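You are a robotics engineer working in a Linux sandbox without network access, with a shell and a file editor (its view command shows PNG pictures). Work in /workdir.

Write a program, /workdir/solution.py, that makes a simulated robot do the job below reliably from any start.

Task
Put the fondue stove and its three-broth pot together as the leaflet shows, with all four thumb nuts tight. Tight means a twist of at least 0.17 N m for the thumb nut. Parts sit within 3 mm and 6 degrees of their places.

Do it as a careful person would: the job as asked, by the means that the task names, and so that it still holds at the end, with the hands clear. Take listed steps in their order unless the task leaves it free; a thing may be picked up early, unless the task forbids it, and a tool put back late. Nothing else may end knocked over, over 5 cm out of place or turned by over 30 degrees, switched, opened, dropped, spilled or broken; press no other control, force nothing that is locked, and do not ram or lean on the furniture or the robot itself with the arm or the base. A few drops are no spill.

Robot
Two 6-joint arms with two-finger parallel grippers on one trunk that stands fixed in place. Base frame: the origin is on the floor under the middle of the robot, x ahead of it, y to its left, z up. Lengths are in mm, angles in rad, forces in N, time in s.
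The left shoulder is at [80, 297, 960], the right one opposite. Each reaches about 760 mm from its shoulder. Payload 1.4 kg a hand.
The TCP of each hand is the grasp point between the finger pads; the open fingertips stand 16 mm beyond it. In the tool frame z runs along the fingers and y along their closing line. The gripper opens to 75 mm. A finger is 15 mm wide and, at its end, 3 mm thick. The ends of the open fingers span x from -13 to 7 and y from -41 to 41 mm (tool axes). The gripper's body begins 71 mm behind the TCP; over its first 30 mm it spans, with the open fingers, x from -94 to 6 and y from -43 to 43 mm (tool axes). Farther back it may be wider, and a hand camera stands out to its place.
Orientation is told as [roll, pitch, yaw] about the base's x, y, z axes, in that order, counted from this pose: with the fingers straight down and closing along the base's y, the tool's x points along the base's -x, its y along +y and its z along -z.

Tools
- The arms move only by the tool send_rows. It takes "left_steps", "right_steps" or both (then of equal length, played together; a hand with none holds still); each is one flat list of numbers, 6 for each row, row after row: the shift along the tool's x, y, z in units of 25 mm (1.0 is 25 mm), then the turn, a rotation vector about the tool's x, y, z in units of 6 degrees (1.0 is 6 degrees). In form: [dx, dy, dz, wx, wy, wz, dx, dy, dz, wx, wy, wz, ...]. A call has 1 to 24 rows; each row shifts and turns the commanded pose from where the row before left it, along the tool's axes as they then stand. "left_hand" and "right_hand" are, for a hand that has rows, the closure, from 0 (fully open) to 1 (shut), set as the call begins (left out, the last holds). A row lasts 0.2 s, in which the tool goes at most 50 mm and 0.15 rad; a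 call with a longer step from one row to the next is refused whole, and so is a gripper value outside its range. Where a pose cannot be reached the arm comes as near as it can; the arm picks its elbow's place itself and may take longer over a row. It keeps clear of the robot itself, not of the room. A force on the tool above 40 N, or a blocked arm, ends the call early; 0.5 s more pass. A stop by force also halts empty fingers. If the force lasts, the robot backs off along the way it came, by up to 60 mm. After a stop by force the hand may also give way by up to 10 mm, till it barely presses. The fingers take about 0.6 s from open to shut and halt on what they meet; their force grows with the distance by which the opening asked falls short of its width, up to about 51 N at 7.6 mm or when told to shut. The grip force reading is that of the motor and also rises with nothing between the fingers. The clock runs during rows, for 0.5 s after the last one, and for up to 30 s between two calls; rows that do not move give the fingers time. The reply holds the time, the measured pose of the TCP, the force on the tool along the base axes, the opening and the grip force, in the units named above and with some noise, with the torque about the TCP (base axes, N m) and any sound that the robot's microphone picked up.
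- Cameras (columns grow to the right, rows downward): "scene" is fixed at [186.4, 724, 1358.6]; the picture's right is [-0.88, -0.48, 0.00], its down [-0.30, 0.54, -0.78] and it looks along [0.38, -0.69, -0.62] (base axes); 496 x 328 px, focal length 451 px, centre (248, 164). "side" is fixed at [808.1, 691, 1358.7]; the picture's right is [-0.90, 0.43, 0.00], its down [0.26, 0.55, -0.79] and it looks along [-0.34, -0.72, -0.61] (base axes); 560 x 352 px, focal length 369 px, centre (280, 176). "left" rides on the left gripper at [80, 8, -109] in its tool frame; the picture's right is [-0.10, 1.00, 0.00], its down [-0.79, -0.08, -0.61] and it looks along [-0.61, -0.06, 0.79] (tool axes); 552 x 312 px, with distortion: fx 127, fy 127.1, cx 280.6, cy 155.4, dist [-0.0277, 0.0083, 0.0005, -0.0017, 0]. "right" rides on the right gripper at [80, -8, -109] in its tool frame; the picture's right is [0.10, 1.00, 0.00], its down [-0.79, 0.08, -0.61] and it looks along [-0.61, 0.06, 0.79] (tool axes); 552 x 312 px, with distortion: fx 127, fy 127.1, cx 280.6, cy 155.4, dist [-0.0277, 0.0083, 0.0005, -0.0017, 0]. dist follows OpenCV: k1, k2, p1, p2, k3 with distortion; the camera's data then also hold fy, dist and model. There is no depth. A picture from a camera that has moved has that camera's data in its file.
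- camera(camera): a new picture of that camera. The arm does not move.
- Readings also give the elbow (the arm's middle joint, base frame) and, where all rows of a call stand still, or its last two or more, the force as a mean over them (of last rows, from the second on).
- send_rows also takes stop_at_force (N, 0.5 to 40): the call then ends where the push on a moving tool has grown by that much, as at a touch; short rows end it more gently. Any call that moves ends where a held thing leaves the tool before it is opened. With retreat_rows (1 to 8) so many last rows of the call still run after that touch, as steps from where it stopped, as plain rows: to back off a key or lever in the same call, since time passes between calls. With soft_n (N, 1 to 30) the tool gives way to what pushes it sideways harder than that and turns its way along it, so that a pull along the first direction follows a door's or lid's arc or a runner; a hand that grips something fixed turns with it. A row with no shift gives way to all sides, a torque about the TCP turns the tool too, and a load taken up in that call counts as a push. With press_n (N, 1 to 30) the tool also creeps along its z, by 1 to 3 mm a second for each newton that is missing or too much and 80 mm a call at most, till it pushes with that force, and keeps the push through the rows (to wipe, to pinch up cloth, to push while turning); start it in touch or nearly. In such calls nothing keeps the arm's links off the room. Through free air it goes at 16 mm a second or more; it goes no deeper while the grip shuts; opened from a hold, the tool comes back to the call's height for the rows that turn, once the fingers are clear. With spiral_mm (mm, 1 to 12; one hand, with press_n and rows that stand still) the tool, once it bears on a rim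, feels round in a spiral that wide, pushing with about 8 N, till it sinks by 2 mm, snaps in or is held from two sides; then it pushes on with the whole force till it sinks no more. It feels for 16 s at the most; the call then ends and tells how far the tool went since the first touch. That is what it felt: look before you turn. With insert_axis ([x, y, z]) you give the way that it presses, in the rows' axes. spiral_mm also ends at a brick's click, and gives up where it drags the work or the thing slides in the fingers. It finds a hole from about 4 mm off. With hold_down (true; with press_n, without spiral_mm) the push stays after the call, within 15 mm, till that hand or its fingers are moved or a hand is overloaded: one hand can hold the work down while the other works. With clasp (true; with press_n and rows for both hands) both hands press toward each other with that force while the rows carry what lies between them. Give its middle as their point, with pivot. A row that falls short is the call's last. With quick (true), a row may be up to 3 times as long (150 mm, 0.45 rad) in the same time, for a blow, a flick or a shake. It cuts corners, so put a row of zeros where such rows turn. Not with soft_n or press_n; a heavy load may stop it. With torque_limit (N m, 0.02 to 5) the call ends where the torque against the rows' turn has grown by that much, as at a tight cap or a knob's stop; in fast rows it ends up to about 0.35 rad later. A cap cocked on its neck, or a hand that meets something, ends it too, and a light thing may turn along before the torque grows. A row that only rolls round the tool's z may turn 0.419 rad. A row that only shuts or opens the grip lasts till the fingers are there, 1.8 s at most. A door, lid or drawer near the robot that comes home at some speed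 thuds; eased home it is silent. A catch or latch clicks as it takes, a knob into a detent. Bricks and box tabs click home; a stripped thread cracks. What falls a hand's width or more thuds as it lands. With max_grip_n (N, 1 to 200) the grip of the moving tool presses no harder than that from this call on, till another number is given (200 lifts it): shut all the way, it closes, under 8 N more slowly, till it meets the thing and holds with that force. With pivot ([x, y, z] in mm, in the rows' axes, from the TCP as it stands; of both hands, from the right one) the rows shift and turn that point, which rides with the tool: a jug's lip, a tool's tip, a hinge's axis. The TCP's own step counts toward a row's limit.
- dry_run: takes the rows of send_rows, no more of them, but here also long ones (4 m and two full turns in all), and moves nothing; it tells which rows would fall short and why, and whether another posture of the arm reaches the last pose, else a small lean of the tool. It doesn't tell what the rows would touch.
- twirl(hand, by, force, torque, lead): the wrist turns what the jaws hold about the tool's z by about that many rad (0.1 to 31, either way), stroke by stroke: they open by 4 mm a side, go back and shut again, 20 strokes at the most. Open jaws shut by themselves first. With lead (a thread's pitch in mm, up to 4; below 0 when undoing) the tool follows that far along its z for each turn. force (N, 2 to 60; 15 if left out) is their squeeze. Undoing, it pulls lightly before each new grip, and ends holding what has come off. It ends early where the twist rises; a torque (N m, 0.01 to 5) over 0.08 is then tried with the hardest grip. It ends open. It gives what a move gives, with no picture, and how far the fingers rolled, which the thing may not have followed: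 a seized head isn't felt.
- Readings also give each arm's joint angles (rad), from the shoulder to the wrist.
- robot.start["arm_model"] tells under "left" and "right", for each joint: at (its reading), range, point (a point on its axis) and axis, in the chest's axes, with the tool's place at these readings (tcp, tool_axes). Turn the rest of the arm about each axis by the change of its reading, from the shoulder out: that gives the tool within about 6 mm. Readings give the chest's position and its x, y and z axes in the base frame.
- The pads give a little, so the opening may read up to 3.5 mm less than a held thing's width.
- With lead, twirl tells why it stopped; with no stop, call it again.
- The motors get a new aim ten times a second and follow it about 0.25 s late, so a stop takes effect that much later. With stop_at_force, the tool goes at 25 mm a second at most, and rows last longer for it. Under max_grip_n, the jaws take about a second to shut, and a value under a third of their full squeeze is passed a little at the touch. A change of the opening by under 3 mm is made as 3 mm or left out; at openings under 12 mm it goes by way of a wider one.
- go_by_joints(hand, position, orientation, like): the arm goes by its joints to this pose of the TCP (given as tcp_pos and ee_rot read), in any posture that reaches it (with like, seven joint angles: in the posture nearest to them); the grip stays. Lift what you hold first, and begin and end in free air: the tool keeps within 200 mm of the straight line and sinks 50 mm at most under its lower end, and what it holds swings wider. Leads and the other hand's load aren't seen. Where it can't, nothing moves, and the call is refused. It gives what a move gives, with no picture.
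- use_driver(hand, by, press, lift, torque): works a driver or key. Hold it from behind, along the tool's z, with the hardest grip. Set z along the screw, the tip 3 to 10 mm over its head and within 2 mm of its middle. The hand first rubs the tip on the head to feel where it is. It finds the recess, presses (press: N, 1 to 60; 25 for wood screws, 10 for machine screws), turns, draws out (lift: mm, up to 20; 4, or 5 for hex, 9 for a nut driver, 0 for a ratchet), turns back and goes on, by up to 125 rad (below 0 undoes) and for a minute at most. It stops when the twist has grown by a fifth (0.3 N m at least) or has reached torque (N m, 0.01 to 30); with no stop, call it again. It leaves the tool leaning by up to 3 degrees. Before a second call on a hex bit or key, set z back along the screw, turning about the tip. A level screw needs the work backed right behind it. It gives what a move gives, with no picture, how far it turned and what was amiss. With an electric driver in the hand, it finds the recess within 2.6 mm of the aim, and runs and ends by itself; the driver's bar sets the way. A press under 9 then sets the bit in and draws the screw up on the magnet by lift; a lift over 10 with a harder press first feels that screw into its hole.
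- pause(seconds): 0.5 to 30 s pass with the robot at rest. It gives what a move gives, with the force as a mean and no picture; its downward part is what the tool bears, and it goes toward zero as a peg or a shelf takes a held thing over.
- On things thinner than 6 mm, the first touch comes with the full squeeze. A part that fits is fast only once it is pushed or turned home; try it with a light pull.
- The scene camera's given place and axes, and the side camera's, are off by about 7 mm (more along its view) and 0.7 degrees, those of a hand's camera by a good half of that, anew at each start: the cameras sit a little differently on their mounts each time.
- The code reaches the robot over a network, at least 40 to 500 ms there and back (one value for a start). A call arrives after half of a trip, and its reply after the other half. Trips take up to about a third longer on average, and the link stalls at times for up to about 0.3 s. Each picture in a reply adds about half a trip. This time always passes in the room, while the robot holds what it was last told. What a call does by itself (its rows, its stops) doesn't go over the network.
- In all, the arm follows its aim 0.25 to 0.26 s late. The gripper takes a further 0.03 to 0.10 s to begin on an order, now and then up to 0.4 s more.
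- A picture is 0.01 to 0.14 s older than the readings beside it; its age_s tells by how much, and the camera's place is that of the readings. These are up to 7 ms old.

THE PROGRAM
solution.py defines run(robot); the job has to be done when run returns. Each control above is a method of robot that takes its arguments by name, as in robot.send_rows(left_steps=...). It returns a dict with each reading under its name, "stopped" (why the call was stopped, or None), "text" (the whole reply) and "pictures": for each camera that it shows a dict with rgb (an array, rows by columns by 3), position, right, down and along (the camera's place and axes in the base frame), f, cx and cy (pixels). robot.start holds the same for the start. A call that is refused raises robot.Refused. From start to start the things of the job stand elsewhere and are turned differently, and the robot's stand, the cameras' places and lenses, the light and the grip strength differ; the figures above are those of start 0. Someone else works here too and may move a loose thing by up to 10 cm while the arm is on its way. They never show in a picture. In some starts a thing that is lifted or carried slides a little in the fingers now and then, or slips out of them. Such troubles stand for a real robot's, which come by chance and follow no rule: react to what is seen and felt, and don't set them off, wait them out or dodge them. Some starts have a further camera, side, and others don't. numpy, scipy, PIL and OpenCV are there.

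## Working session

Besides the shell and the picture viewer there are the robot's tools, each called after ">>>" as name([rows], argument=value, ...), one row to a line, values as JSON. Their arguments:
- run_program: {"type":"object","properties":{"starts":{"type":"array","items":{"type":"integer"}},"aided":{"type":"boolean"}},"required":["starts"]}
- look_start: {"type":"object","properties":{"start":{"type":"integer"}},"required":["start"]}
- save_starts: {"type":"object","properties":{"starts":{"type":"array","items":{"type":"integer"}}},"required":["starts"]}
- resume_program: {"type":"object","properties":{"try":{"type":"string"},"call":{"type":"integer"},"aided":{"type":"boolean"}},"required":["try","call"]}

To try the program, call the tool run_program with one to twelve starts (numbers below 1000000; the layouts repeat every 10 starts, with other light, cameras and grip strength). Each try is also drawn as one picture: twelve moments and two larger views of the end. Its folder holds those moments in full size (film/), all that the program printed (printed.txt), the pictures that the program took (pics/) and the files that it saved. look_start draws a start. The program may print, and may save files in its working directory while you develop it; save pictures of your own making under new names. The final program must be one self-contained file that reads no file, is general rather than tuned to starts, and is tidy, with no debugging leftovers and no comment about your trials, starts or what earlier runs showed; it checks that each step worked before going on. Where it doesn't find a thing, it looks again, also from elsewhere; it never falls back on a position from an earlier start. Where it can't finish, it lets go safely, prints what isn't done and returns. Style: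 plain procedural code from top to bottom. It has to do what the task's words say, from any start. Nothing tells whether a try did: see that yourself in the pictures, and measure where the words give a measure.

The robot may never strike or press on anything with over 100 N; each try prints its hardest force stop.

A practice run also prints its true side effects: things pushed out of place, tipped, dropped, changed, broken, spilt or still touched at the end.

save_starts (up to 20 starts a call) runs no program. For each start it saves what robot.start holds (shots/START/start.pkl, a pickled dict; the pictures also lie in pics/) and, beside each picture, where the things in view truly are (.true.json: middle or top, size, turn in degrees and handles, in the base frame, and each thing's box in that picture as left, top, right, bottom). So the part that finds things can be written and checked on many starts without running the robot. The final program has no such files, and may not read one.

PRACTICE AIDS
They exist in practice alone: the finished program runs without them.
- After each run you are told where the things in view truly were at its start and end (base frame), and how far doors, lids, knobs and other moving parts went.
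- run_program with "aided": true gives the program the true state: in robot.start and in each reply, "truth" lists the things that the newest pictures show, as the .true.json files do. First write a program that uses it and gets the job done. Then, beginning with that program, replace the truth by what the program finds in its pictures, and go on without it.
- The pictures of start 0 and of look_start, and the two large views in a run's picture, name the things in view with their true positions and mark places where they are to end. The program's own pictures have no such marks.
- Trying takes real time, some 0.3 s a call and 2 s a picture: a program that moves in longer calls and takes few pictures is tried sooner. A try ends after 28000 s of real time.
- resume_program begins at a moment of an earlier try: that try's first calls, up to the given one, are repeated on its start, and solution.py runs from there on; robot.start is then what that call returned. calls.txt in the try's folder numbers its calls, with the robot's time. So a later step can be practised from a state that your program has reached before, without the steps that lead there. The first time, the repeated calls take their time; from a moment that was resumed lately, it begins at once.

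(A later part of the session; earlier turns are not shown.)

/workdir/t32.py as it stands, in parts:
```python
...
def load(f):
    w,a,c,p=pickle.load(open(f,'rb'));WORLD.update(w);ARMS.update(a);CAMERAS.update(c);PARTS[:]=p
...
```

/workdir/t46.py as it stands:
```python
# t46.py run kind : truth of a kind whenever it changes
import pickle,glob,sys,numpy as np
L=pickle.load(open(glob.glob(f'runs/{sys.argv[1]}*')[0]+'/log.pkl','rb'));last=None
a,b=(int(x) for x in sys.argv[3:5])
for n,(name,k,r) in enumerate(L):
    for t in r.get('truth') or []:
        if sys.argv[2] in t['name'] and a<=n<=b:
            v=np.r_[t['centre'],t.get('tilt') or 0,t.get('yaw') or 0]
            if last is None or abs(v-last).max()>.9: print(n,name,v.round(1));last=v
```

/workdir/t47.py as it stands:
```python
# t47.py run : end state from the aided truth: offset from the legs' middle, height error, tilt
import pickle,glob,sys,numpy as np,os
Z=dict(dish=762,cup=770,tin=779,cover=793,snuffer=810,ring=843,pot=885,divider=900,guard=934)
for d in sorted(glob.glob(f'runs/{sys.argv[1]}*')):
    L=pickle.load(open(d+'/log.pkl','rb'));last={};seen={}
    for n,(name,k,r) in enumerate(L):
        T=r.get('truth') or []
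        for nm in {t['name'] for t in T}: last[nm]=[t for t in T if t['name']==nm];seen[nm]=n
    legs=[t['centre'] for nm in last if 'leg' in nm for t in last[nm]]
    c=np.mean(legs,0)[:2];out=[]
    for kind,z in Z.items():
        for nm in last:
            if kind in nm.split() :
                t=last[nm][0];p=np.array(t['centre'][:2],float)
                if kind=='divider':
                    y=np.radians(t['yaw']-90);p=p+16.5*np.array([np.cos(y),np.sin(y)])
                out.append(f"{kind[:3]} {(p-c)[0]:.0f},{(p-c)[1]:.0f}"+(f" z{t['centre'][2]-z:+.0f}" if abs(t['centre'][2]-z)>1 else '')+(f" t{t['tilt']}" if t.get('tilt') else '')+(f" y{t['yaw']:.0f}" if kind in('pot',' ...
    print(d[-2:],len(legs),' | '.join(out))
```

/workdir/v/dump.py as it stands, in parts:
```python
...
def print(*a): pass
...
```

```bash
cd /workdir && cat src/g_plan.py
```

```text
# ---------------------------------------------------------------- planning

COURSES = np.arange(36) * 10 * DEG
TILTS = np.arange(0, 71, 5) * DEG
RING_PREMIUM = 2


def skin(shape):
    """Points all over a shape."""
    points = []
    for solid in shape:
        points += [np.linspace(a, b, int(norm(b - a) / 5) + 2) for a, b in solid.get("edges", ())]
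        for a, b in zip(solid.get("profile", ())[:-1], solid.get("profile", ())[1:]):
            for radius, z in np.linspace(a, b, int(norm(b - a) / 10) + 2):
                angles = np.linspace(0, 2 * np.pi, int(1.2 * radius) + 5, endpoint=False)
                points.append(solid["at"] + UP * z + radius * heading(angles))
    return np.unique(np.concatenate(points).round(1), axis=0)


SKINS = {kind: skin(shape) for kind, shape in SHAPES.items()}


def hand_blocks(arm, opening, load=None):
    """The convex solids of a hand, and of the part that it holds, in the tool's frame."""
    blocks = [block(solid["corners"] + (0, side * opening / 2, 0), "blind") for side in (-1, 1) for solid in FINGERS[side]]
    blocks += HAND + HAND_CAMERA[SIDES[arm["name"]]]
    if load:
        points = apply(load["offset"], SKINS[load["kind"]])
        ways = np.array(np.meshgrid(*[(-1, 0, 1)] * 3)).reshape(3, -1).T @ load["offset"][:3, :3].T
        blocks.append(block(points[np.unique((points @ ways.T).argmax(0))], "blind"))
    return blocks


def clearances(poses, blocks, things):
    """How near the blocks come, at each of the poses, to each of the things."""
    result = np.full((len(poses), len(things)), 25.0)
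    corners = np.concatenate([solid["corners"] for solid in blocks])
    low, high = corners.min(0) - 25, corners.max(0) + 25
    floor = (poses[:, 2, :3] @ corners.T).min(1) + poses[:, 2, 3] - 25
    for k, thing in enumerate(things):
        points = apply(pose_of(thing), SKINS[thing["kind"]])
        near = np.flatnonzero((floor < points[:, 2].max()) & (norm(poses[:, :2, 3] - points[:, :2].mean(0)) < 330))
        local = ((points - poses[near, None, :3, 3]) @ poses[near, :3, :3]).astype(np.float32)
        rows, columns = np.nonzero(np.all((local > low) & (local < high), -1) & (points[:, 2] > floor[near, None]))
        local = local[rows, columns].T
        apart = np.min([(solid["planes"][:, :3] @ local + solid["planes"][:, 3:]).max(0) for solid in blocks], 0)
        np.minimum.at(result[:, k], near[rows], apart)
    return result


def strain(arm, poses):
    """The cost of the arm's posture for each of the poses: it grows near full stretch and near the joints' stops."""
    cost = np.full(poses.shape[:-2], np.inf)
    near = norm(poses[..., :3, 3] - 240 * poses[..., :3, 2] - arm["points"][1]) < 620
    if near.any():
        angles, miss = solve(arm, poses[near])
        _, points, axes = forward(arm, angles)
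        upper, lower = (np.cross(points[:, k + 1] - points[:, k], axes[:, 1]) for k in (1, 2))
        slack = norm(upper) + norm(lower) - norm(upper + lower)
        room = np.minimum(angles - arm["range"][0], arm["range"][1] - angles).min(1) / DEG
        cost[near] = np.where((miss < 0.3) & (slack > 6) & (room > 3), 12 * np.exp(-slack / 16) + 3 * np.exp(-room / 8), np.inf)
    return cost


def trespass(poses, blocks):
    """The cost of coming near the table or the robot's stand, or of reaching out beyond the patch where the parts lay."""
    corners = np.concatenate([solid["corners"] for solid in blocks[2:3] + blocks[5:6] + HAND + blocks[8:10]])
    world = poses[:, None, :3, 3] + corners @ np.swapaxes(poses[:, :3, :3], 1, 2)
    low, high = WORLD["patch"]
    beyond = np.max([3 * (low[1] + 15 - world[..., 1]), world[..., 1] - high[1] - 40, world[..., 0] - high[0]], (0, 2))
    height = world[..., 2].min(1) - TABLE
    off_stand = np.maximum(world[..., 0] - 190, world[..., 2] - 970).min(1) > 0
    tips = (poses[:, 2, :3] @ np.r_[blocks[0]["corners"], blocks[3]["corners"]].T).min(1) + poses[:, 2, 3] - TABLE
    return np.where((height > 8) & (tips > 0.3) & off_stand, 0.03 * np.maximum(beyond, 0) + 3 * np.exp(-height / 8), np.inf)


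def room_needed(thing, own):
    """Small parts that stand loose are given a wide berth; the part in question and the stove need less."""
    return -1.0 if thing is own else 0.0 if on_stove(thing) else 7.0 if thing["kind"] == "leg" else 3.0


def on_stove(part):
    return part["kind"] == "base" or part["carrier"] is PARTS[0]


def pose_costs(arm, poses, opening, things, own, rise):
    """What it costs to come down by rise to each of the poses; infinite where the hand would touch something."""
    cost = np.maximum(strain(arm, poses), strain(arm, shifted(poses, UP * rise)))
    blocks, possible = hand_blocks(arm, opening), np.isfinite(cost)
    apart = np.min([clearances(shifted(poses[possible], UP * z), blocks, things) for z in (0, 18, 40)], 0)
    spare = apart - [room_needed(thing, own) for thing in things]
    weights = np.array([2 if thing is own else 4 for thing in things])
    cost[possible] += trespass(poses[possible], blocks) + np.where(spare > 0, weights * np.exp(-np.abs(spare) / 4), np.inf).sum(1)
    return cost


def grips_of(grip, tilts=TILTS):
    """The ways to hold a part, as TCP poses in its frame: by course, tilt and side."""
    course, tilt, side = np.meshgrid(COURSES, tilts, [-1, 1] if "wall" in grip else [0], indexing="ij")
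    bite = 16 - min((grip["top"] - grip["low"]) / 2, 14)
    place = np.stack([-bite * np.sin(tilt) - np.cos(tilt), side * grip.get("wall", 0),
                      grip["low"] + 16 * np.cos(tilt) + 7 * np.abs(np.sin(tilt))], -1)
    return frame(axes=rot(np.multiply.outer(course, UP))) @ frame(place, aimed(0, tilt))


def hooks_of(grip):
    """The TCP's poses, in a hollow part's frame, with the shut fingertips just behind its near wall.

    A hand that lies flat reaches farthest; rolled, it keeps its camera off the table."""
    course, tilt, roll = np.meshgrid(COURSES, TILTS, np.radians([0, -55, 55]), indexing="ij")
    slope = np.tan(tilt + np.abs(roll) / 7)
    depth = np.clip(10 / (slope + 0.1), 3, 7)
    tip = np.stack([grip["width"] / 2 - grip["wall"] + 5 + depth * slope, 0 * tilt, grip["top"] - depth], -1)
    corner = np.stack([0 * roll + 7, -3.8 * np.sign(roll), 0 * roll + 16], -1)
    hand = frame(tip, aimed(0, tilt) @ rot(np.multiply.outer(roll, UP))) @ frame(-corner)
    return frame(axes=rot(np.multiply.outer(course, UP))) @ hand


HOLDS = {kind: grips_of(grip) for kind, grip in GRIPS.items()}
LYING_HOLDS = grips_of(dict(low=52, top=63), np.radians([-80, -70, -60, -50, -40, -30, 30, 40, 50, 55, 60, 65]))
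OTHER_END = frame((0, 0, 80), rot((np.pi, 0, 0)))


def lying(part):
    return part["kind"] in LYING and abs(pose_of(part)[2, 2]) < 0.6


def upside_down(part):
    """Both faces of a nut look alike, but its thread starts at one only: the wrong way up, it slides down its rod."""
    return part["kind"] == "nut" and on_stove(part) and norm(np.abs(part["offset"][:3, 3]) - (67, 67, NUT_DOWN - 2)) < 5.2


def known_parts(*but):
    return [part for part in PARTS if part["found"] and not any(part is other for other in but)]


def repetition(poses):
    """The cost of poses that are like those already tried for this step."""
    return sum(2 * np.exp(-(norm((poses - tried)[..., :3, 3]) / 25) ** 2 - (norm((poses - tried)[..., :3, 2]) / 0.25) ** 2)
               for tried in WORLD["tried"])


def pick_costs(part, holds, opening=None):
    """By arm, the cost of each way to take hold of a part where it is."""
    poses = pose_of(part) @ holds
    extra = 0.6 * (160 * DEG - lean_of(poses)) ** 2 + repetition(poses)
    return {name: pose_costs(arm, poses, opening or GRIPS[part["kind"]]["opening"], known_parts(), part, 45) + extra
            for name, arm in ARMS.items()}


def place_costs(part, holds, goal, rise):
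    """By arm, the cost of each way to hold a part at a goal."""
    return {name: pose_costs(arm, goal @ holds, GRIPS[part["kind"]]["opening"], known_parts(part), part, rise)
            for name, arm in ARMS.items()}


def least(costs):
    return min(cost.min() for cost in costs.values())


def cheapest(plans):
    return min(plans, key=lambda plan: plan["cost"], default={"cost": np.inf})


def best_of(poses, cost):
    return poses[np.unravel_index(cost.argmin(), cost.shape)]


def best_transfer(part, holds, picks, places, goal, period):
    """The cheapest grip that serves at both ends; the goal may be turned by any multiple of the period."""
    plans = []
    for name, place in places.items():
        for turn in range(0, len(COURSES), max(period // 10, 1)):
            cost = picks[name] + np.roll(place, -turn, 0)
            plans.append({"cost": cost.min(), "move": "park", "part": part, "arm": ARMS[name], "grip": best_of(holds, cost),
                          "goal": goal @ upright(0, 0, 0, COURSES[turn])})
    return cheapest(plans)


def resampled(track, marks, wanted):
    return np.stack([np.interp(wanted, marks, angles) for angles in track.T], 1)


def paced(arm, track, pace):
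    """The same track of joint angles in steps of at most so many mm."""
    poses = tool(arm, track)
    steps = gap(poses[1:], poses[:-1])
    marks = np.r_[0, np.cumsum(np.maximum(norm(steps[:, :3]), 280 * norm(steps[:, 3:])) + 1e-6)]
    return resampled(track, marks, np.linspace(0, marks[-1], int(marks[-1] / pace) + 2)[1:])


def route(arm, goal):
    """A track of joint angles to the goal, as clear of the parts as can be. What is out of reach on the way is cut short."""
    start, last = tool(arm), solve(arm, goal)[0]
    blocks, things = hand_blocks(arm, max(arm["width"], arm["opening"]), arm["load"]), known_parts(arm["load"])
    best = np.inf, None
    for rise in (0, 30, 60, 100, 150, 200):
        for pull in (0, 50, 110):
            cost, top = 0.004 * (rise + pull), max(start[2, 3], goal[2, 3]) + rise
            if cost > best[0]:
                continue
            ends = [[pose, shifted(pose, UP * min(top - pose[2, 3], 90 - pull / 2)),
                     shifted(pose, UP * (top - pose[2, 3]) + pull * heading(bearing(arm["points"][0] - pose[:3, 3])))]
                    for pose in (start, goal)]
            track, miss = solve(arm, between(ends[0] + ends[1][::-1], 15), arm["angles"])
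            track = np.vstack([arm["angles"], track[miss < 1], last])
            poses = tool(arm, paced(arm, track, 15))
            spare = clearances(poses, blocks, things).min(1)
            cost += 5 * np.sum(np.exp(-spare / 4) - np.exp(-25 / 4)) + np.minimum(trespass(poses, blocks), 500).mean()
            cost += 0.1 * np.minimum(strain(arm, poses), 10).sum() + 0.1 * np.sum(miss >= 1)
            best = min(best, (cost, track), key=lambda pair: pair[0])
    return paced(arm, best[1], 30)


def room_round(places, *but):
    """How far places on the table are from the nearest part."""
    return cKDTree(np.concatenate([apply(pose_of(other), SKINS[other["kind"]])[:, :2]
                                   for other in known_parts(*but)])).query(places[:, :2])[0]


def free_spots(part, reach, cost_of):
    """A few places on the table with so much room round them, well apart and the cheapest first."""
    spots = lattice(*WORLD["patch"], 10)[:, :2]
    spots = spots[(spots @ WORLD["hull"][:, :2].T + WORLD["hull"][:, 2]).max(1) < -0.7 * reach]
    room = room_round(spots, part) - reach
    costs = np.where(room > 8, cost_of(spots) + 3 * np.exp(-room / 30), np.inf)
    chosen = []
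    while len(chosen) < 8 and np.isfinite(costs.min()):
        chosen.append(spots[costs.argmin()])
        costs[norm(spots - chosen[-1]) < 55] = np.inf
    return [np.r_[spot, 0] for spot in chosen]


def reach_of(part):
    return norm(SKINS[part["kind"]][:, :2]).max()


def stretch_cost(spots, costs, easy=400):
    """A rough cost for getting at spots with the arm that has the best of the given costs."""
    arm = ARMS[min(costs, key=lambda name: costs[name].min())]
    return ((norm(spots - arm["points"][0, :2]) - easy) / 150) ** 2


def best_relay(part, picks, places, goal):
    """The cheapest way to set a part down at a spot from which another grip takes it on to its goal.

    A nut may also rest on the ring: up there a hand can lie flatter than on the table, and so reaches farther with it."""
    holds, period, plans = HOLDS[part["kind"]], KINDS[part["kind"]]["period"], []
    spots = free_spots(part, reach_of(part), lambda spots: stretch_cost(spots, picks) + stretch_cost(spots, places))
    if part["kind"] == "nut":
        spots += list(apply(pose_of(named("ring")[0]), 66.5 * heading(COURSES[::9])) * [1, 1, 0] + NUT_DOWN * UP)
    for spot in spots:
        there = place_costs(part, holds, shifted(STANDING, spot), 45)
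        for turn in range(period // 10 or 1):
            turned = {name: np.roll(cost, -turn, 0) for name, cost in there.items()}
            plans.append(best_transfer(part, holds, picks, turned, upright(*spot, COURSES[turn]) @ STANDING, period))
            plans[-1]["cost"] += best_transfer(part, holds, turned, places, goal, period)["cost"] + 1 + RING_PREMIUM * (spot[2] > 0)
    return cheapest(plans)


def due_seat():
    return next((seat for seat in WORLD["seats"] if not seat["done"]), WORLD["seats"][-1])


def place_of(seat):
    """The pose that a seat asks of its part; in a stack, as near to the stove's axis as the part below allows."""
    pose = pose_of(PARTS[0]) @ seat["offset"]
    if seat["on"] != "base":
        pose[:2, 3] += 0.7 * (pose_of(named(seat["on"])[0]) - pose)[:2, 3]
    return pose


def best_hook(part):
    """The cheapest way to hook the fingertips into a hollow part and pull it nearer."""
    hooks = hooks_of(GRIPS[part["kind"]])
    pulls = -45 * heading(COURSES + yaw_of(pose_of(part)))
    room = np.min([room_round(middle_of(part) + share * pulls, part) for share in (0.5, 1)], 0) - KINDS[part["kind"]]["foot"]
    plans = []
    for name, cost in pick_costs(part, hooks, 3).items():
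        nearer = pulls @ heading(bearing(ARMS[name]["points"][0] - middle_of(part)))
        cost = cost + np.where((room > 8) & (nearer > 25), 10 - nearer / 10, np.inf)[:, None, None] + [0, 2, 2]
        grip = best_of(hooks, cost)
        press = -5 * UP * (lean_of(grip) < 123 * DEG)
        plans.append({"cost": cost.min(), "move": "shove", "part": part, "arm": ARMS[name], "grip": grip,
                      "path": [press, press + 1.1 * pulls[cost.min((1, 2)).argmin()]]})
    return cheapest(plans)


def best_toppling(nut):
    """The cheapest way to push over a nut that stands on its rim; if that can be, so that its lower face comes on top."""
    plans = []
    for side in (1, -1):
        way = side * heading(bearing(pose_of(nut)[:3, 2]))
        poses = frame(middle_of(nut) - 19 * way + 5 * UP, aimed(COURSES[:, None], TILTS)) @ frame((-4, 0, -16))
        grips, push = inv(pose_of(nut)) @ poses, 30 * way + 4 * UP
        extra = 3 * (1 - side) + 30 * np.exp(-room_round(middle_of(nut) + 25 * way[None], nut)[0] / 8)
        for name, cost in pick_costs(nut, grips, 3).items():
            cost = cost + pose_costs(ARMS[name], shifted(poses, push), 3, known_parts(nut), nut, 40) + extra
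            plans.append({"cost": cost.min(), "move": "shove", "part": nut, "arm": ARMS[name], "grip": best_of(grips, cost), "path": [push]})
    return cheapest(plans)


def best_laying(nut):
    """The cheapest way to take a nut off its rod and stand it on its rim, with room to push it over."""
    holds = HOLDS["nut"]
    picks, plans = pick_costs(nut, holds), []
    for spot in free_spots(nut, 35, lambda spots: stretch_cost(spots, picks, 360)):
        for goal in (upright(*spot, yaw) @ LYING["nut"] for yaw in COURSES[::3]):
            places = {name: cost + 20 * np.abs((goal @ holds)[..., 2, 1]) for name, cost in place_costs(nut, holds, goal, 45).items()}
            plans.append(best_transfer(nut, holds, picks, places, goal, 0))
    return cheapest(plans)


def swung(part, grips, slant):
    """A part's pose after jaws that shut aslant have turned it about the place where they hold it."""
    pivots = frame((pose_of(part) @ grips)[..., :3, 3])
    return pivots @ upright(0, 0, 0, slant) @ inv(pivots) @ pose_of(part)


def best_righting(leg):
    """The cheapest way to stand a fallen leg up; failing that, to lay it where and how that can be done."""
    ways = []
    for end in (np.eye(4), OTHER_END):
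        for slant in np.radians([0, -20, 20, -40, 40]):
            holds = inv(pose_of(leg)) @ swung(leg, end @ LYING_HOLDS, slant) @ end @ LYING_HOLDS
            costs = pick_costs(leg, holds, GRIPS["leg"]["opening"] + 40 * abs(slant))
            ways.append(({name: cost + 6 * abs(slant) for name, cost in costs.items()}, {"end": end, "slant": slant}))
    picks = min((costs for costs, _ in ways), key=least)
    stands = [shifted(STANDING, spot) for spot in free_spots(leg, 14, lambda spots: stretch_cost(spots, picks, 520))]
    stands = [(place_costs(leg, LYING_HOLDS, goal, 45), goal) for goal in stands]
    plans = [{**best_transfer(leg, LYING_HOLDS, costs, *stand, 0), **way} for costs, way in ways for stand in stands]
    for spot in free_spots(leg, 42, lambda spots: stretch_cost(spots, picks, 330))[:4] if cheapest(plans)["cost"] > 12 else ():
        goals = [upright(*spot, yaw) @ LYING["leg"] for yaw in COURSES[::3]]
        there = [place_costs(leg, LYING_HOLDS, goal, 45) for goal in goals]
        onward = [cheapest(best_transfer(leg, LYING_HOLDS, costs, *stand, 0) for stand in stands)["cost"] for costs in there]
        for k, goal in enumerate(goals):
            plan = cheapest({**best_transfer(leg, LYING_HOLDS, costs, there[k], goal, 360), **way} for costs, way in ways)
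            plans.append({**plan, "cost": plan["cost"] + min(onward[k], onward[k - 6]) + 3})
    return cheapest(plans)


def best_move(parts, seat):
    """The cheapest next move of one of the parts toward a seat: straight there, by way of the table or nearer on a hook."""
    if lying(parts[0]):
        return cheapest(map(best_righting if seat["kind"] == "leg" else best_toppling, parts))
    if upside_down(parts[0]):
        return best_laying(parts[0])
    kind, goal = seat["kind"], place_of(seat)
    places = {name: cost + strain(ARMS[name], goal @ HOLDS[kind])
              for name, cost in place_costs(parts[0], HOLDS[kind], goal, seat["entry"] + 18).items()}
    picks = [pick_costs(part, HOLDS[kind]) for part in parts]
    plan = cheapest({**best_transfer(part, HOLDS[kind], costs, places, goal, KINDS[kind]["period"]), "move": "fit"}
                    for part, costs in zip(parts, picks))
    costs, part = min(zip(picks, parts), key=lambda pair: least(pair[0]))
    if plan["cost"] > 8 and np.isfinite(least(costs)):
        plan = cheapest([plan, best_relay(part, costs, places, goal)])
    if least(costs) > 8 and "wall" in GRIPS[kind] and not on_stove(part):
        plan = cheapest([plan, best_hook(part)])
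    return plan


def best_clearing(parts, seat):
    """The cheapest way to take away a small part that stands in the way of the next move."""
    hindrances = []
    for other in known_parts(*parts):
        if not on_stove(other) and not lying(other) and KINDS[other["kind"]]["foot"] < 30:
            other["found"] = False
            hindrances.append((best_move(parts, seat), other))
            other["found"] = True
    plans = []
    for freed, other in sorted(hindrances, key=lambda pair: pair[0]["cost"])[:2]:
        if not np.isfinite(freed["cost"]):
            break
        holds, offset = HOLDS[other["kind"]], other["offset"]
        picks = pick_costs(other, holds)
        busy = [middle_of(other), middle_of(freed["part"]), freed.get("goal", offset)[:3, 3]]
        for spot in free_spots(other, reach_of(other), lambda spots: stretch_cost(spots, picks)
                               + sum(20 * np.exp(-norm(spots - place[:2]) / 60) for place in busy))[:4]:
            goal = other["offset"] = shifted(STANDING, spot)
            plans.append(best_transfer(other, holds, picks, place_costs(other, holds, goal, 45), goal, 0))
            plans[-1]["cost"] = 0.5 * plans[-1]["cost"] + best_move(parts, seat)["cost"]
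            other["offset"] = offset
    return cheapest(plans)


def best_parking(arm):
    """The pose on the table in which a hand can most easily leave what it holds."""
    part = arm["load"]
    spots = free_spots(part, reach_of(part), lambda spots: ((norm(spots - arm["points"][0, :2]) - 450) / 150) ** 2)
    goals = np.array([part["came_from"]] + [upright(*spot, yaw) @ STANDING for spot in spots for yaw in COURSES])
    cost = pose_costs(arm, goals @ inv(part["offset"]), GRIPS[part["kind"]]["opening"], known_parts(part), part, 45)
    return goals[(cost + 2 * (np.arange(len(goals)) > 0)).argmin()]


def turning_pose(nut):
    """The pose at which the fingers take a nut on its rod, however far down it is."""
    return shifted(pose_of(nut), UP * (NUT_DOWN + 2.5 - nut["offset"][2, 3]))


def best_strokes(nut):
    """The arm, the first grip and the angle of the strokes that turn a nut on its rod farthest for the least cost."""
    plans, poses = [], turning_pose(nut) @ HOLDS["nut"]
    for name, cost in place_costs(nut, HOLDS["nut"], turning_pose(nut), 33).items():
        room = clearances(poses.reshape(-1, 4, 4), HAND + HAND_CAMERA[SIDES[name]], known_parts()).min(1)
        cost = cost + 15 * np.maximum(7 - room, 0).reshape(cost.shape)
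        for count in range(3, 14):
            along = np.array([np.roll(cost, k, 0) for k in range(count)])
            total = (along.mean(0) + along.max(0)) / 2 + 35 / count + 3 * TILTS[:, None] ** 4 + repetition(poses) / 2
            plans.append({"cost": total.min(), "arm": ARMS[name], "span": COURSES[count - 1], "grip": best_of(HOLDS["nut"], total)})
    return cheapest(plans)


# ---------------------------------------------------------------- getting about

# Where the hands wait: x, y, z, course and tilt in degrees.
HOMES = {"left": (270, 420, 1020, 15, 12), "right": (290, -320, 1020, 0, 12)}


def station(x, y, z, course, tilt):
    return frame((x, y, z), aimed(course * DEG, tilt * DEG))


def lead(arm, goal, opening=None):
    """Takes a hand to a pose in free air."""
    for _ in range(3):
        follow({arm["name"]: route(arm, goal)}, opening=opening)
        if norm(gap(goal, tool(arm)) * LEVER) < 40:
            return
    check(False, f"the {arm['name']} hand falls short")


def send_home(arm):
    home = station(*HOMES[arm["name"]])
    if norm(gap(home, tool(arm)) * LEVER) > 40:
        lead(arm, home)


def travel(arm, goal, opening=None):
    """Takes a hand to a pose in free air; the other hand goes out of its way first, unless it grips something."""
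    for other in ARMS.values():
        if other is not arm and other["opening"] > 0:
            send_home(other)
    lead(arm, goal, opening)


def rise(arm, height):
    """Lifts a hand straight up, as far as it can follow."""
    poses = shifted(tool(arm), np.outer(np.linspace(height, 0, 8), UP))
    glide({arm["name"]: [poses[np.argmax(solve(arm, poses, arm["angles"])[1] < 1)]]}, pace=12)
```

```bash
cd /workdir && cat show.py; ls runs/024_start109/pics | sort -n | grep png | awk -F_ '$1>800 && $1<1000' | tr '\n' ' '; python - <<'E'
import pickle
L=pickle.load(open('runs/024_start109/log.pkl','rb'))
print([(i,k['camera']) for i,(n,k,r) in enumerate(L) if n=='camera' and 808<i<985])
E
```

```text
# show.py run scale cols n[:l,t,r,b] ...   overlays of the believed scene on the pictures of calls n (crop in the turned picture); n- = no overlay
exec(open('dev.py').read())
run,s,cols=sys.argv[1],float(sys.argv[2]),int(sys.argv[3]);run=os.path.basename(glob.glob(f'runs/{run}*')[0])
L=loadlog(run);S=pickle.load(open(f'runs/{run}/seen.pkl','rb'));ims=[];crop=None
def logged(n):
    v=make_view(next(iter(L[n][2]['pictures'].values())));v['pose']=S[n]['pose']
    return v,[dict(kind=k,pose=P,shape=SHAPES[k] if k!='finger' else FINGERS[1 if y>0 else -1]) for k,P,_,_,y in S[n]['things']]
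for a in sys.argv[4:]:
    a,_,c=a.partition(':');n=max(k for k in S if k<=int(a.rstrip('-')));crop=[int(int(x)*s) for x in c.split(',')] if c else crop
    v,T=logged(n);im=draw(v,None if a[-1]=='-' else T,s)
    if crop: im=im[crop[1]:crop[3],crop[0]:crop[2]].copy()
    cv2.putText(im,str(n),(3,14),0,.5,(0,255,255));ims.append(im)
grid(ims,cols)
805_right.png 811_right.png 816_right.png 821_right.png 826_right.png 831_right.png 836_right.png 842_right.png 848_right.png 853_right.png 859_right.png 867_right.png 870_left.png 873_left.png 880_left.png 882_left.png 886_left.png 888_left.png 890_left.png 892_left.png 904_left.png 906_left.png 909_left.png 913_left.png 922_left.png 924_left.png 927_left.png 929_left.png 939_left.png 941_left.png 944_left.png 948_left.png 958_left.png 960_left.png 963_left.png 965_left.png 973_left.png 976_left.png 979_left.png 981_left.png 993_left.png 995_left.png 997_left.png [(809, 'right'), (812, 'left'), (815, 'left'), (822, 'left'), (824, 'left'), (827, 'left'), (829, 'left'), (831, 'left'), (833, 'left'), (845, 'left'), (847, 'left'), (850, 'left'), (854, 'left'), (863, 'left'), (865, 'left'), (868, 'left'), (870, 'left'), (879, 'left'), (881, 'left'), (884, 'left'), (888, 'left'), (898, 'left'), (900, 'left'), (903, 'left'), (905, 'left'), (913, 'left'), (915, 'left'), (918, 'left'), (920, 'left'), (932, 'left'), (934, 'left'), (936, 'left'), (944, 'left'), (946, 'left'), (951, 'left'), (953, 'left'), (955, 'left'), (957, 'left'), (959, 'left'), (962, 'left'), (964, 'left'), (967, 'left'), (973, 'left'), (975, 'left'), (977, 'left'), (979, 'left'), (982, 'right')]
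```

```bash
cd /workdir && cat src/h_survey.py src/f_find.py src/b2_kinds.py
```

```text
# ---------------------------------------------------------------- looking about

# Where the left and the right hand look from: x, y, z, course and tilt in degrees.
STATIONS = [((390, 220, 1000, -15, 25), (390, -260, 1000, 15, 25)),
            ((430, 330, 930, 5, 22), (430, -100, 930, 10, 22)),
            ((560, 240, 930, -5, 32), (560, -290, 930, -10, 32)),
            ((430, 80, 930, -15, 22), (380, -320, 930, -20, 18)),
            ((290, 270, 940, 0, 5), (290, -130, 940, 10, 5))]
PLAINEST_FIRST = [("base", "pot", "ring"), ("tin", "cover", "cup", "leg"), ("dish", "guard", "snuffer", "nut", "divider")]
WIDE = (7, 6, 5, 4, 3, 2, 2)


def look(name, reaches=(5, 4, 3, 2, 2)):
    view = take_view(name)
    digest(view, reaches)
    for part in known_parts():
        if part["shown"] > 12 and norm(middle_of(part) - view["pose"][:3, 3]) > 130:
            part["missed"] = (part["missed"] + (part["support"] < 0.15)) * (part["support"] < 0.4)
    return view


def missing(*kinds):
    return [part for part in named(*(kinds or KINDS)) if not part["found"]]


def survey():
    """Finds all the parts, and learns meanwhile how the arms' readings err."""
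    for kind, facts in KINDS.items():
        for _ in range(facts["count"]):
            part = {"kind": kind, "shape": SHAPES[kind], "carrier": None, "offset": np.eye(4), "found": False, "seat": None}
            PARTS.append(enlist(part, np.zeros(6)))
    views = []
    for places in STATIONS:
        glide({name: [station(*place)] for name, place in zip(SIDES, places)})
        for name in SIDES:
            view = take_view(name)
            if not views:
                find(named("ring", "tin", "cover", "leg", "base"), [view], "sure", 60)
            elif len(views) == 1:
                align(view)
            digest(view, WIDE)
            views.append(view)
        if len(views) == 2:
            find(missing("base", "pot", "cup"), recall(views), "sure", 8)
    for kinds in PLAINEST_FIRST:
        find(named(*kinds), recall(views))
    points = np.concatenate([apply(pose_of(part), SKINS[part["kind"]]) for part in known_parts()])
    WORLD.update(patch=(points.min(0), points.max(0)), hull=ConvexHull(points[:, :2]).equations)
    note("survey", " ".join(f"{p['kind'][:3]}{p['score'] * 100:.0f}" for p in PARTS))


def absent(part):
    """Whether the last picture should have shown a part and didn't."""
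    return part["shown"] > 4 and part["support"] < 0.3


def regain(part, view, doubt, pivot=None, fair=0.7):
    """Where a part fits a view less than fairly, tries whether it has moved by more than its edges can be followed."""
    if not part["found"] or part["shown"] < 4 or part["support"] > fair:
        return
    support, cov, items = part["support"], WORLD["cov"].copy(), [dict(item) for item in WORLD["items"]]
    pivot, dice = frame(middle_of(part)) if pivot is None else pivot, np.random.default_rng(0)
    for scale in (1, 0.5, 0.25):
        things = scene_for(view)
        edges = expected_edges(view, things, [k for k, thing in enumerate(things) if thing is part], 4)
        moves = nudged(pivot, dice.normal(size=(1500, 6)) * doubt * scale) @ inv(pivot)
        points = edges["world"][:, None, None] @ np.swapaxes(moves[:, :3, :3], 1, 2)
        strength = edge_strength(view, edges, project(view, points[:, :, 0] + moves[:, :3, 3]), 1 + scale)
        best = moves[(edges["worth"] @ np.clip(strength, 0, 0.25)).argmax()]
        part["offset"] = inv(pose_of(part["carrier"])) @ best @ pose_of(part)
    unsettle(part, doubt / 2, pivot)
    digest(view, (3, 2, 2))
    note("  regain", part["kind"], f"{support:.2f} {part['support']:.2f}")
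    if part["support"] < support + 0.12:
        WORLD["cov"] = cov
        for item, before in zip(WORLD["items"], items):
            item.update(before)
        move_view(view, pose_of(view["camera"]))


def find_near(part, views):
    """Seeks a part on the table round the place where it was."""
    place = middle_of(part)[:2]
    find([part], views, "sure", patch=(place - 140, place + 140), fallen=True)
    note("  find near", part["kind"], f"{part['score']:.2f}", middle_of(part)[:2] - place, f"lean {lean_of(pose_of(part)) / DEG:.0f}")
    if part["found"]:
        digest(views[-1])
        part["found"] = not (part["carrier"] and absent(part))


def go_aside(arm, place, side):
    """Takes a hand to where its camera sees a place from above and from one side."""
    away = (place - arm["points"][0]) * [1, 1, 0]
    course = bearing(away) + side * 25 * DEG
    tallest = max(apply(pose_of(part), SKINS[part["kind"]])[:, 2].max() for part in known_parts())
    spot = arm["points"][0] + unit(away) * np.clip(norm(away), 380, 630) - 70 * heading(course)
    poses = frame(np.r_[spot[:2], tallest + 55], aimed(course, TILTS))
    travel(arm, best_of(poses, strain(arm, poses) + 3 * TILTS), 75)


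def look_for(part, arm, *views):
    """Seeks a part round the place where it was, in the given views and in two more."""
    place, views, part["found"] = middle_of(part), list(views), False
    for side in (1, -1):
        go_aside(arm, place, side)
        views.append(look(arm["name"], WIDE))
    find_near(part, views)


def review():
    """Follows up the loose parts that have failed to show in several pictures."""
    for part in known_parts(PARTS[0]):
        if not part["carrier"] and part["missed"] > 2:
            note("  review", part["kind"], middle_of(part))
            look_for(part, min(ARMS.values(), key=lambda arm: norm(middle_of(part) - arm["points"][0])))


def search():
    """Looks all over the table for the parts whose places aren't known."""
    views = []
    for places in STATIONS:
        for name, place in zip(SIDES, places):
            if missing():
                travel(ARMS[name], station(*place), 75)
                views.append(look(name, WIDE))
        if missing():
            parts = missing()
            find(parts, recall(views), "likely" if places is STATIONS[-1] else "sure", fallen=True)
            note("  search", [(part["kind"], round(part["score"], 2), middle_of(part).round().tolist()) for part in parts])

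# ---------------------------------------------------------------- finding parts

STANDING = upright(0, 0, TABLE)
LYING = {kind: frame((-half, 0, TABLE + radius), rot((0, 90 * DEG, 0))) for kind, half, radius in (("leg", 40, 11), ("nut", 6.5, 12.5))}
LEANS = np.vstack([np.zeros(3)] + [lean * DEG * heading(np.linspace(0, 2 * np.pi, count, endpoint=False))
                                   for lean, count in ((5, 6), (10, 12), (16, 16), (23, 20), (31, 20))])


def shades(colours, table):
    """Log brightness against the table's, and two hues that do not depend on the light."""
    return np.concatenate([np.log((colours[..., :1] + 8) / (table + 8)), colours[..., 1:] / (colours[..., :1] + 12)], -1)


def prepare(view):
    """Works out how like each look each pixel is, and how far the view is free of the known things."""
    if "likeness" not in view:
        seen = shades(view["tones"], np.percentile(view["tones"][..., 0], 75))
        off = np.sum(((seen[:, :, None] - shades(TONES, 160)) / SPREADS) ** 2, -1)
        view["likeness"] = (1 / (1 + off ** 2 / 4)).astype(np.float32)
    pixels = np.stack(np.meshgrid(*(np.arange(0, size + 3, 4) for size in view["size"])), -1)
    depth, _, owner = trace(scene_for(view) + view["blinds"], view["pose"][:3, 3], rays(view, pixels.reshape(-1, 2)))
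    view["free"] = np.where(owner < 0, 1e4, depth).reshape(pixels.shape[:2])


def rate(view, shape, pose, shifts):
    """How well a view shows the shape at the pose under each of the shifts, and how much the view counts there."""
    eye = view["pose"][:3, 3]
    scores, counts = np.zeros(len(shifts)), np.zeros(len(shifts))
    places = apply(pose, shape[0]["middle"]) + shifts
    tiles = np.where(within(view, project(view, places), 4), np.round(unit(places - eye) * 4) @ [1, 10, 100], np.nan)
    for tile in np.unique(tiles[np.isfinite(tiles)]):
        own = np.flatnonzero(tiles == tile)
        middle = shifts[own[np.argmin(norm(shifts[own] - shifts[own].mean(0)))]]
        edges = expected_edges({**view, "blinds": []}, [{"shape": shape, "pose": shifted(pose, middle)}], [0])
        total = edges["worth"].sum()
        if total < 2:
            continue
        picks = np.searchsorted(np.cumsum(edges["worth"]), (np.arange(28) + 0.5) / 28 * total)
        edges = {key: value[picks] for key, value in edges.items()}
        points = edges["world"] + (shifts[own] - middle)[:, None]
        pixels = project(view, points)
        sides = [np.clip(np.round(pixels + k * edges["normal"]).astype(int), 0, view["size"] - 1) for k in (-1.6, 1.6)]
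        low, high = (view["tones"][side[..., 1], side[..., 0]] for side in sides)
        strength = contrast((high - low) / (25 + (high[..., :1] + low[..., :1]) / 2), edges["change"], edges["vague"])
        like = [view["likeness"][side[..., 1], side[..., 0], look] for side, look in zip(sides, edges["looks"].T)]
        like = np.where(edges["outward"] > 0, like[0], np.where(edges["outward"] < 0, like[1], np.minimum(*like))) \
            * (0.5 + 0.5 * np.minimum(*like))
        cells = (sides[0] + 2) // 4
        open_ = within(view, pixels) & (view["free"][cells[..., 1], cells[..., 0]] > norm(points - eye) - 5)
        shown = np.clip((strength - 0.03) / 0.17, 0, 1) * (0.25 + 0.75 * like)
        scores[own] = (shown * open_).sum(1) / np.maximum(open_.sum(1), 1)
        counts[own] = open_.mean(1) ** 2 * min(1.0, total / 15) * (300 / max(norm(places[own[0]] - eye), 200))
    return scores, counts


def vote(views, shape, pose, shifts):
    scores, counts = np.array([rate(view, shape, pose, shifts) for view in views]).swapaxes(0, 1)
    return (scores * counts).sum(0) / (counts.sum(0) + 0.12 * len(views) ** 0.7)


def lattice(low, high, step):
    """Level shifts on a grid."""
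    x, y = np.meshgrid(np.arange(low[0], high[0] + 0.01, step), np.arange(low[1], high[1] + 0.01, step))
    return np.stack([x.ravel(), y.ravel(), np.zeros(x.size)], 1)


def yaws_of(period, step):
    return np.arange(-period / 2, period / 2, step) * DEG if period else [0]


def seek(part, views, low, high, rest, period, rivals=PARTS):
    """Yields again and again the best score and pose that its rivals leave for a part in the attitude rest."""
    foot, body = KINDS[part["kind"]]["foot"], part["shape"][:1]
    plain = "profile" in body[0] and lean_of(rest) < 0.1
    shifts = lattice(low, high, 4)
    scores = np.max([vote(views, body, upright(0, 0, 0, yaw) @ rest, shifts) for yaw in yaws_of(0 if plain else period, 12)], 0)
    while True:
        for other in rivals:
            if other["found"] and abs(pose_of(other)[2, 3] - rest[2, 3]) < 14:
                scores[norm(shifts[:, :2] - middle_of(other)[:2]) < foot + KINDS[other["kind"]]["foot"] - 6] = 0
        best, left = (0.0, rest), scores.copy()
        for _ in range(5):
            peak, rough = shifts[left.argmax()], left.max()
            if rough <= 0.7 * best[0]:
                break
            left[norm(shifts - peak) < 20] = 0
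            near = peak + lattice((-4, -4), (4, 4), 4 / 3)
            rough = vote(views, body, rest, near).max() if plain else rough
            for yaw in yaws_of(period, 5):
                pose = upright(0, 0, 0, yaw) @ rest
                fine = (vote(views, part["shape"], pose, near) + rough) / 2
                if fine.max() > best[0]:
                    best = fine.max(), shifted(pose, near[fine.argmax()])
        yield best


def perches(part, low, high, attitude):
    """Where a part would come to rest on the others: its poses for various leans, each with the shifts that go with it."""
    ground = lattice(low - 110, high + 110, 2) + UP * TABLE
    eye = np.r_[(low + high) / 2, 3e4]
    relief = (eye[2] - trace(scene_for({"fingers": []}), eye, unit(ground - eye))[0]).reshape(len(np.unique(ground[:, 1])), -1)
    shifts = lattice(low, high, 4)
    rows, columns = (len(np.unique(shifts[:, k])) for k in (1, 0))
    poses = frame(axes=rot(LEANS) @ attitude[:3, :3]) @ frame(-part["shape"][0]["middle"])
    heights = np.zeros((len(poses), rows, columns))
    for pose, height in zip(poses, heights):
        for x, y, z in apply(pose, SKINS[part["kind"]]):
            np.maximum(height, relief[round(55 + y / 2)::2, round(55 + x / 2)::2][:rows, :columns] - z, out=height)
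    heights = heights.reshape(len(poses), -1)
    rests = (heights < heights.min(0) + 0.7) & (heights > heights[0].min() + 2)
    return [(pose, shifts[own] + np.outer(height[own], UP)) for pose, height, own in zip(poses, heights, rests) if own.any()]


def polished(views, shape, pose):
    """The best score and pose within a few mm and degrees of a pose."""
    dice, best = np.random.default_rng(0), (0, pose)
    for scale in np.geomspace(1, 0.3, 20):
        middle = frame(apply(best[1], shape[0]["middle"]))
        pose = nudged(middle, dice.normal(size=6) * doubts(0, 0, 3, 3) * scale * (best[0] > 0)) @ inv(middle) @ best[1]
        shifts = dice.normal(size=(150, 3)) * 2 * scale
        scores = vote(views, shape, pose, shifts)
        best = max(best, (scores.max(), shifted(pose, shifts[scores.argmax()])), key=score_of)
    return best


def seek_perched(part, views, low, high, rest, period):
    """Yields the best score and pose for a part that has come to rest on others, level or aslant."""
    plain = rest is STANDING and part["kind"] != "divider"
    shape, finds = part["shape"][:1] if plain else part["shape"], []
    for yaw in yaws_of(0 if plain else period, 15):
        for pose, shifts in perches(part, low, high, upright(0, 0, 0, yaw) @ rest):
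            scores = vote(views, shape, pose, shifts)
            finds.append((scores.max(), shifted(pose, shifts[scores.argmax()])))
    finds = [polished(views, shape, pose) for _, pose in sorted(finds, key=score_of)[-5:]]
    twins = [middle_of(other) for other in named(part["kind"]) if other["found"]]
    finds = [found for found in finds if all(norm(apply(found[1], shape[0]["middle"]) - twin) > 22 for twin in twins)]
    score, pose = max(finds, key=score_of, default=(0, rest))
    turned = [pose @ upright(0, 0, 0, yaw) for yaw in yaws_of(period * plain, 4)]
    yield score, max(turned, key=lambda pose: vote(views, part["shape"], pose, np.zeros((1, 3))))


def score_of(found):
    return found[0]


def named(*kinds):
    return [part for kind in kinds for part in PARTS if part["kind"] == kind]


def align(view):
    """Turns a camera's believed pose by some degrees, until the known parts fall on their images."""
    parts = [thing for thing in scene_for(view) if thing["kind"] != "finger"]
    edges = expected_edges(view, parts + view["fingers"], range(len(parts)), 5)
    edges = {key: value[edges["worth"] == 1] for key, value in edges.items()}
    steps = np.arange(-9, 10) * DEG
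    turns = np.array([(0, 0, 0, x, y, z) for x in steps for y in steps for z in steps])
    poses = nudged(view["pose"], turns[norm(turns) < 9.5 * DEG])
    pixels = np.stack([project(view, edges["world"], pose) for pose in poses], 1)
    best = poses[np.clip(edge_strength(view, edges, pixels, 2.0), 0, 0.4).sum(0).argmax()]
    believe(view["camera"], best, doubts(8, 8, 1.5, 1.5), parts[0])
    move_view(view, pose_of(view["camera"]))


def seekers_for(part, views, patch, fallen):
    """The searches for a part, each with how far it is trusted and what would carry the part.

    One that has fallen may lie on its side, in its seat or on others."""
    kind, period = part["kind"], KINDS[part["kind"]]["period"]
    seekers = [(seek(part, views, *patch, STANDING, period), 1, None)]
    if fallen and kind in LYING:
        seekers.append((seek(part, views, *patch, LYING[kind], 180), 0.85, None))
    if fallen and kind == due_seat()["kind"]:
        x, y, z = place_of(due_seat())[:3, 3]
        seekers.append((seek(part, views, (x - 4, y - 4), (x + 4, y + 4), upright(0, 0, z), period, named(kind)), 1, PARTS[0]))
    if fallen and patch is not ROOM and kind != "base":
        seekers.append((seek_perched(part, views, *patch, STANDING, period), 0.85, PARTS[0]))
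    if fallen and patch is not ROOM and kind == "leg":
        seekers.append((seek_perched(part, views, *patch, LYING[kind], 180), 0.72, PARTS[0]))
    return seekers


def find(parts, views, least="likely", doubt=3, patch=ROOM, fallen=False):
    """Seeks parts on a patch of the table in all the views together.

    The best find of a close look, if it isn't sure, is kept as a hunch for when the part shows nowhere else."""
    riders = [other for other in PARTS if other["found"] and any(other["carrier"] is part for part in parts)]
    for part in parts + riders:
        part["found"] = False
    for view in views if parts else ():
        prepare(view)
    seekers = {part["kind"]: seekers_for(part, views, patch, fallen) for part in parts}
    for part in parts:
        finds = [(trust * score, pose, carrier) for seeker, trust, carrier in seekers[part["kind"]] for score, pose in [next(seeker)]]
        score, pose, carrier = max(finds + (part.pop("hunch", []) if least == "likely" else []), key=score_of)
        part["score"] = score
        if fallen: note("   finds", part["kind"], *[f"{s:.2f} {apply(P, part['shape'][0]['middle']).round()} {lean_of(P) / DEG:.0f};" for s, P, _ in finds])
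        if score > KINDS[part["kind"]]["likely" if riders else least]:
            reset(part, pose, doubts(doubt, 3, 3, 4) if carrier else doubts(doubt, 0.02, 0.01, 4))
            hand_over(part, carrier)
            part.update(seat=None, hunch=[])
        elif patch is not ROOM:
            part["hunch"] = [(1.3 * score, pose, carrier)]
    for rider in riders:
        rider["found"] = True


def recall(views):
    """Gives earlier views the camera poses that fit all that is known now."""
    for view in views:
        arm = view["camera"]["carrier"]
        move_view(view, forward(arm, view["angles"] + arm["errors"])[0] @ view["camera"]["offset"])
    return views

# foot: radius on the table; period: degrees after which it looks the same (0: round);
# sure, likely: the scores that count as a find in one picture and in several.
KINDS = {
    "base": dict(count=1, foot=87, period=90, sure=0.42, likely=0.3),
    "pot": dict(count=1, foot=63, period=180, sure=0.27, likely=0.22),
    "ring": dict(count=1, foot=75, period=90, sure=0.45, likely=0.35),
    "tin": dict(count=1, foot=25, period=0, sure=0.4, likely=0.3),
    "cover": dict(count=1, foot=29, period=0, sure=0.4, likely=0.3),
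    "cup": dict(count=1, foot=29, period=0, sure=0.46, likely=0.33),
    "snuffer": dict(count=1, foot=25, period=0, sure=0.5, likely=0.3),
    "dish": dict(count=1, foot=45, period=0, sure=0.4, likely=0.24),
    "guard": dict(count=1, foot=72, period=0, sure=0.4, likely=0.22),
    "leg": dict(count=4, foot=11, period=0, sure=0.4, likely=0.27),
    "nut": dict(count=4, foot=12, period=0, sure=0.4, likely=0.3),
    "divider": dict(count=1, foot=20, period=120, sure=0.4, likely=0.28),
}
ROOM = (230, -640), (870, 540)

# width: what lies between the pads; opening: on the way there; low, top: the heights between which the pads hold;
# wall: for a part that is held by its wall, that wall's radius.
GRIPS = {
    "base": dict(width=6, opening=30, low=42, top=70),
    "dish": dict(width=3, opening=17, low=8, top=20, wall=45.5),
    "cup": dict(width=58, opening=75, low=11, top=28),
    "tin": dict(width=50, opening=67, low=27, top=38),
    "cover": dict(width=58, opening=75, low=3, top=19),
    "snuffer": dict(width=15, opening=33, low=10, top=22),
    "leg": dict(width=22, opening=42, low=45, top=80),
    "ring": dict(width=18.5, opening=36, low=1.5, top=10, wall=66),
    "nut": dict(width=25, opening=42, low=1.5, top=13),
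    "pot": dict(width=4, opening=22, low=58, top=90, wall=68.5),
    "divider": dict(width=17, opening=35, low=74, top=96),
    "guard": dict(width=4, opening=20, low=15, top=23, wall=45),
}

# The leaflet's steps in order. height: of the part's place above the table; entry: how far above that place it first
# meets its seat; rim: the radius at which it does; play: the room that the seat leaves; yaw: its turn on the base;
# bevel: the height of a bevel at its foot that leads it in; drop: how far above its place it is let go;
# blur: how poorly it shows in the fingers; stack: the parts that then have to lie within limit of the stove's axis.
SEATS = {
    "dish": dict(on="base", height=12, entry=6, rim=47, play=1.5),
    "cup": dict(on="dish", height=16, entry=6.5, rim=29, play=1.5),
    "tin": dict(on="cup", height=20, entry=24, rim=25, play=1),
    "cover": dict(on="tin", height=44, entry=14, rim=26, play=1),
    "snuffer": dict(on="cover", height=59, entry=4, rim=12, play=1.2, blur=2,
                    stack=("cover", "tin", "snuffer"), limit=2.1),
    "leg": dict(on="base", height=18, entry=101, rim=4, play=1.2),
    "ring": dict(on="base", height=98, entry=21, rim=80, play=0.8),
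    "nut": dict(on="base", height=114, entry=5, rim=3, play=0.2),
    "pot": dict(on="ring", height=100, entry=8, rim=55, play=1.8, yaw=90 * DEG, stack=("pot",), limit=1.3),
    "divider": dict(on="pot", height=112, entry=79, rim=50, play=1.2, bevel=4.5, drop=4.5),
    "guard": dict(on="pot", height=183, entry=8, rim=60, play=1.5, drop=3, blur=2, stack=("guard",), limit=2.3),
}
NUT_DOWN = 108.0  # the height of a nut that bears on the ring
TWIST = 0.33  # N m; well above what counts as tight, as the joints' friction shows in the reading
SLIPPING_TWIST = 0.24  # N m; asked for once the pads must be slipping round a nut
```

```bash
cd /workdir && export OMP_NUM_THREADS=1 OPENBLAS_NUM_THREADS=1; python show.py 024_start109 3 3 815:90,130,230,300 815- 822 824 827 827- 831 831- 951 951- 955 955- && python t47.py 024_start109 | tail -30; python t46.py 024_start109 nut 805 985 | cut -c1-200 | tail -50
```

```text
09 4 dis -1,0 | cup -2,2 | tin -2,2 | cov -1,2 | snu -1,2 | rin -2,-0 y-110 | pot 157,-440 z-100 y-85 | div -116,-481 z-112 y-107 | gua -118,-324 z-183
969 send_rows [338. 299. 746.   0. 158.]
969 send_rows [495. -52. 854.   0. -40.]
970 go_by_joints [ 160. -141.   58.   90.  176.]
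970 go_by_joints [338. 299. 746.   0. 158.]
970 go_by_joints [495. -52. 854.   0. -40.]
971 send_rows [ 160. -141.   58.   90.  176.]
971 send_rows [338. 299. 746.   0. 158.]
971 send_rows [495. -52. 854.   0. -40.]
972 send_rows [ 160. -141.   58.   90.  176.]
972 send_rows [338. 299. 746.   0. 158.]
972 send_rows [495. -52. 854.   0. -40.]
973 camera [ 160. -141.   58.   90.  176.]
973 camera [338. 299. 746.   0. 158.]
973 camera [495. -52. 854.   0. -40.]
974 send_rows [ 160. -141.   58.   90.  176.]
974 send_rows [338. 299. 746.   0. 158.]
974 send_rows [495. -52. 854.   0. -40.]
975 camera [ 160. -141.   58.   90.  176.]
975 camera [338. 299. 746.   0. 158.]
975 camera [495. -52. 854.   0. -40.]
976 send_rows [ 160. -141.   58.   90.  176.]
976 send_rows [338. 299. 746.   0. 158.]
976 send_rows [495. -52. 854.   0. -40.]
977 camera [ 160. -141.   58.   90.  176.]
977 camera [338. 299. 746.   0. 158.]
977 camera [495. -52. 854.   0. -40.]
978 send_rows [ 160. -141.   58.   90.  176.]
978 send_rows [338. 299. 746.   0. 158.]
978 send_rows [495. -52. 854.   0. -40.]
979 camera [ 160. -141.   58.   90.  176.]
979 camera [338. 299. 746.   0. 158.]
979 camera [495. -52. 854.   0. -40.]
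980 send_rows [ 160. -141.   58.   90.  176.]
980 send_rows [338. 299. 746.   0. 158.]
980 send_rows [495. -52. 854.   0. -40.]
981 send_rows [ 160. -141.   58.   90.  176.]
981 send_rows [338. 299. 746.   0. 158.]
981 send_rows [495. -52. 854.   0. -40.]
982 camera [ 160. -141.   58.   90.  176.]
982 camera [338. 299. 746.   0. 158.]
982 camera [495. -52. 854.   0. -40.]
983 send_rows [ 160. -141.   58.   90.  176.]
983 send_rows [338. 299. 746.   0. 158.]
983 send_rows [495. -52. 854.   0. -40.]
984 send_rows [ 160. -141.   58.   90.  176.]
984 send_rows [338. 299. 746.   0. 158.]
984 send_rows [495. -52. 854.   0. -40.]
985 camera [ 160. -141.   58.   90.  176.]
985 camera [338. 299. 746.   0. 158.]
985 camera [495. -52. 854.   0. -40.]
```

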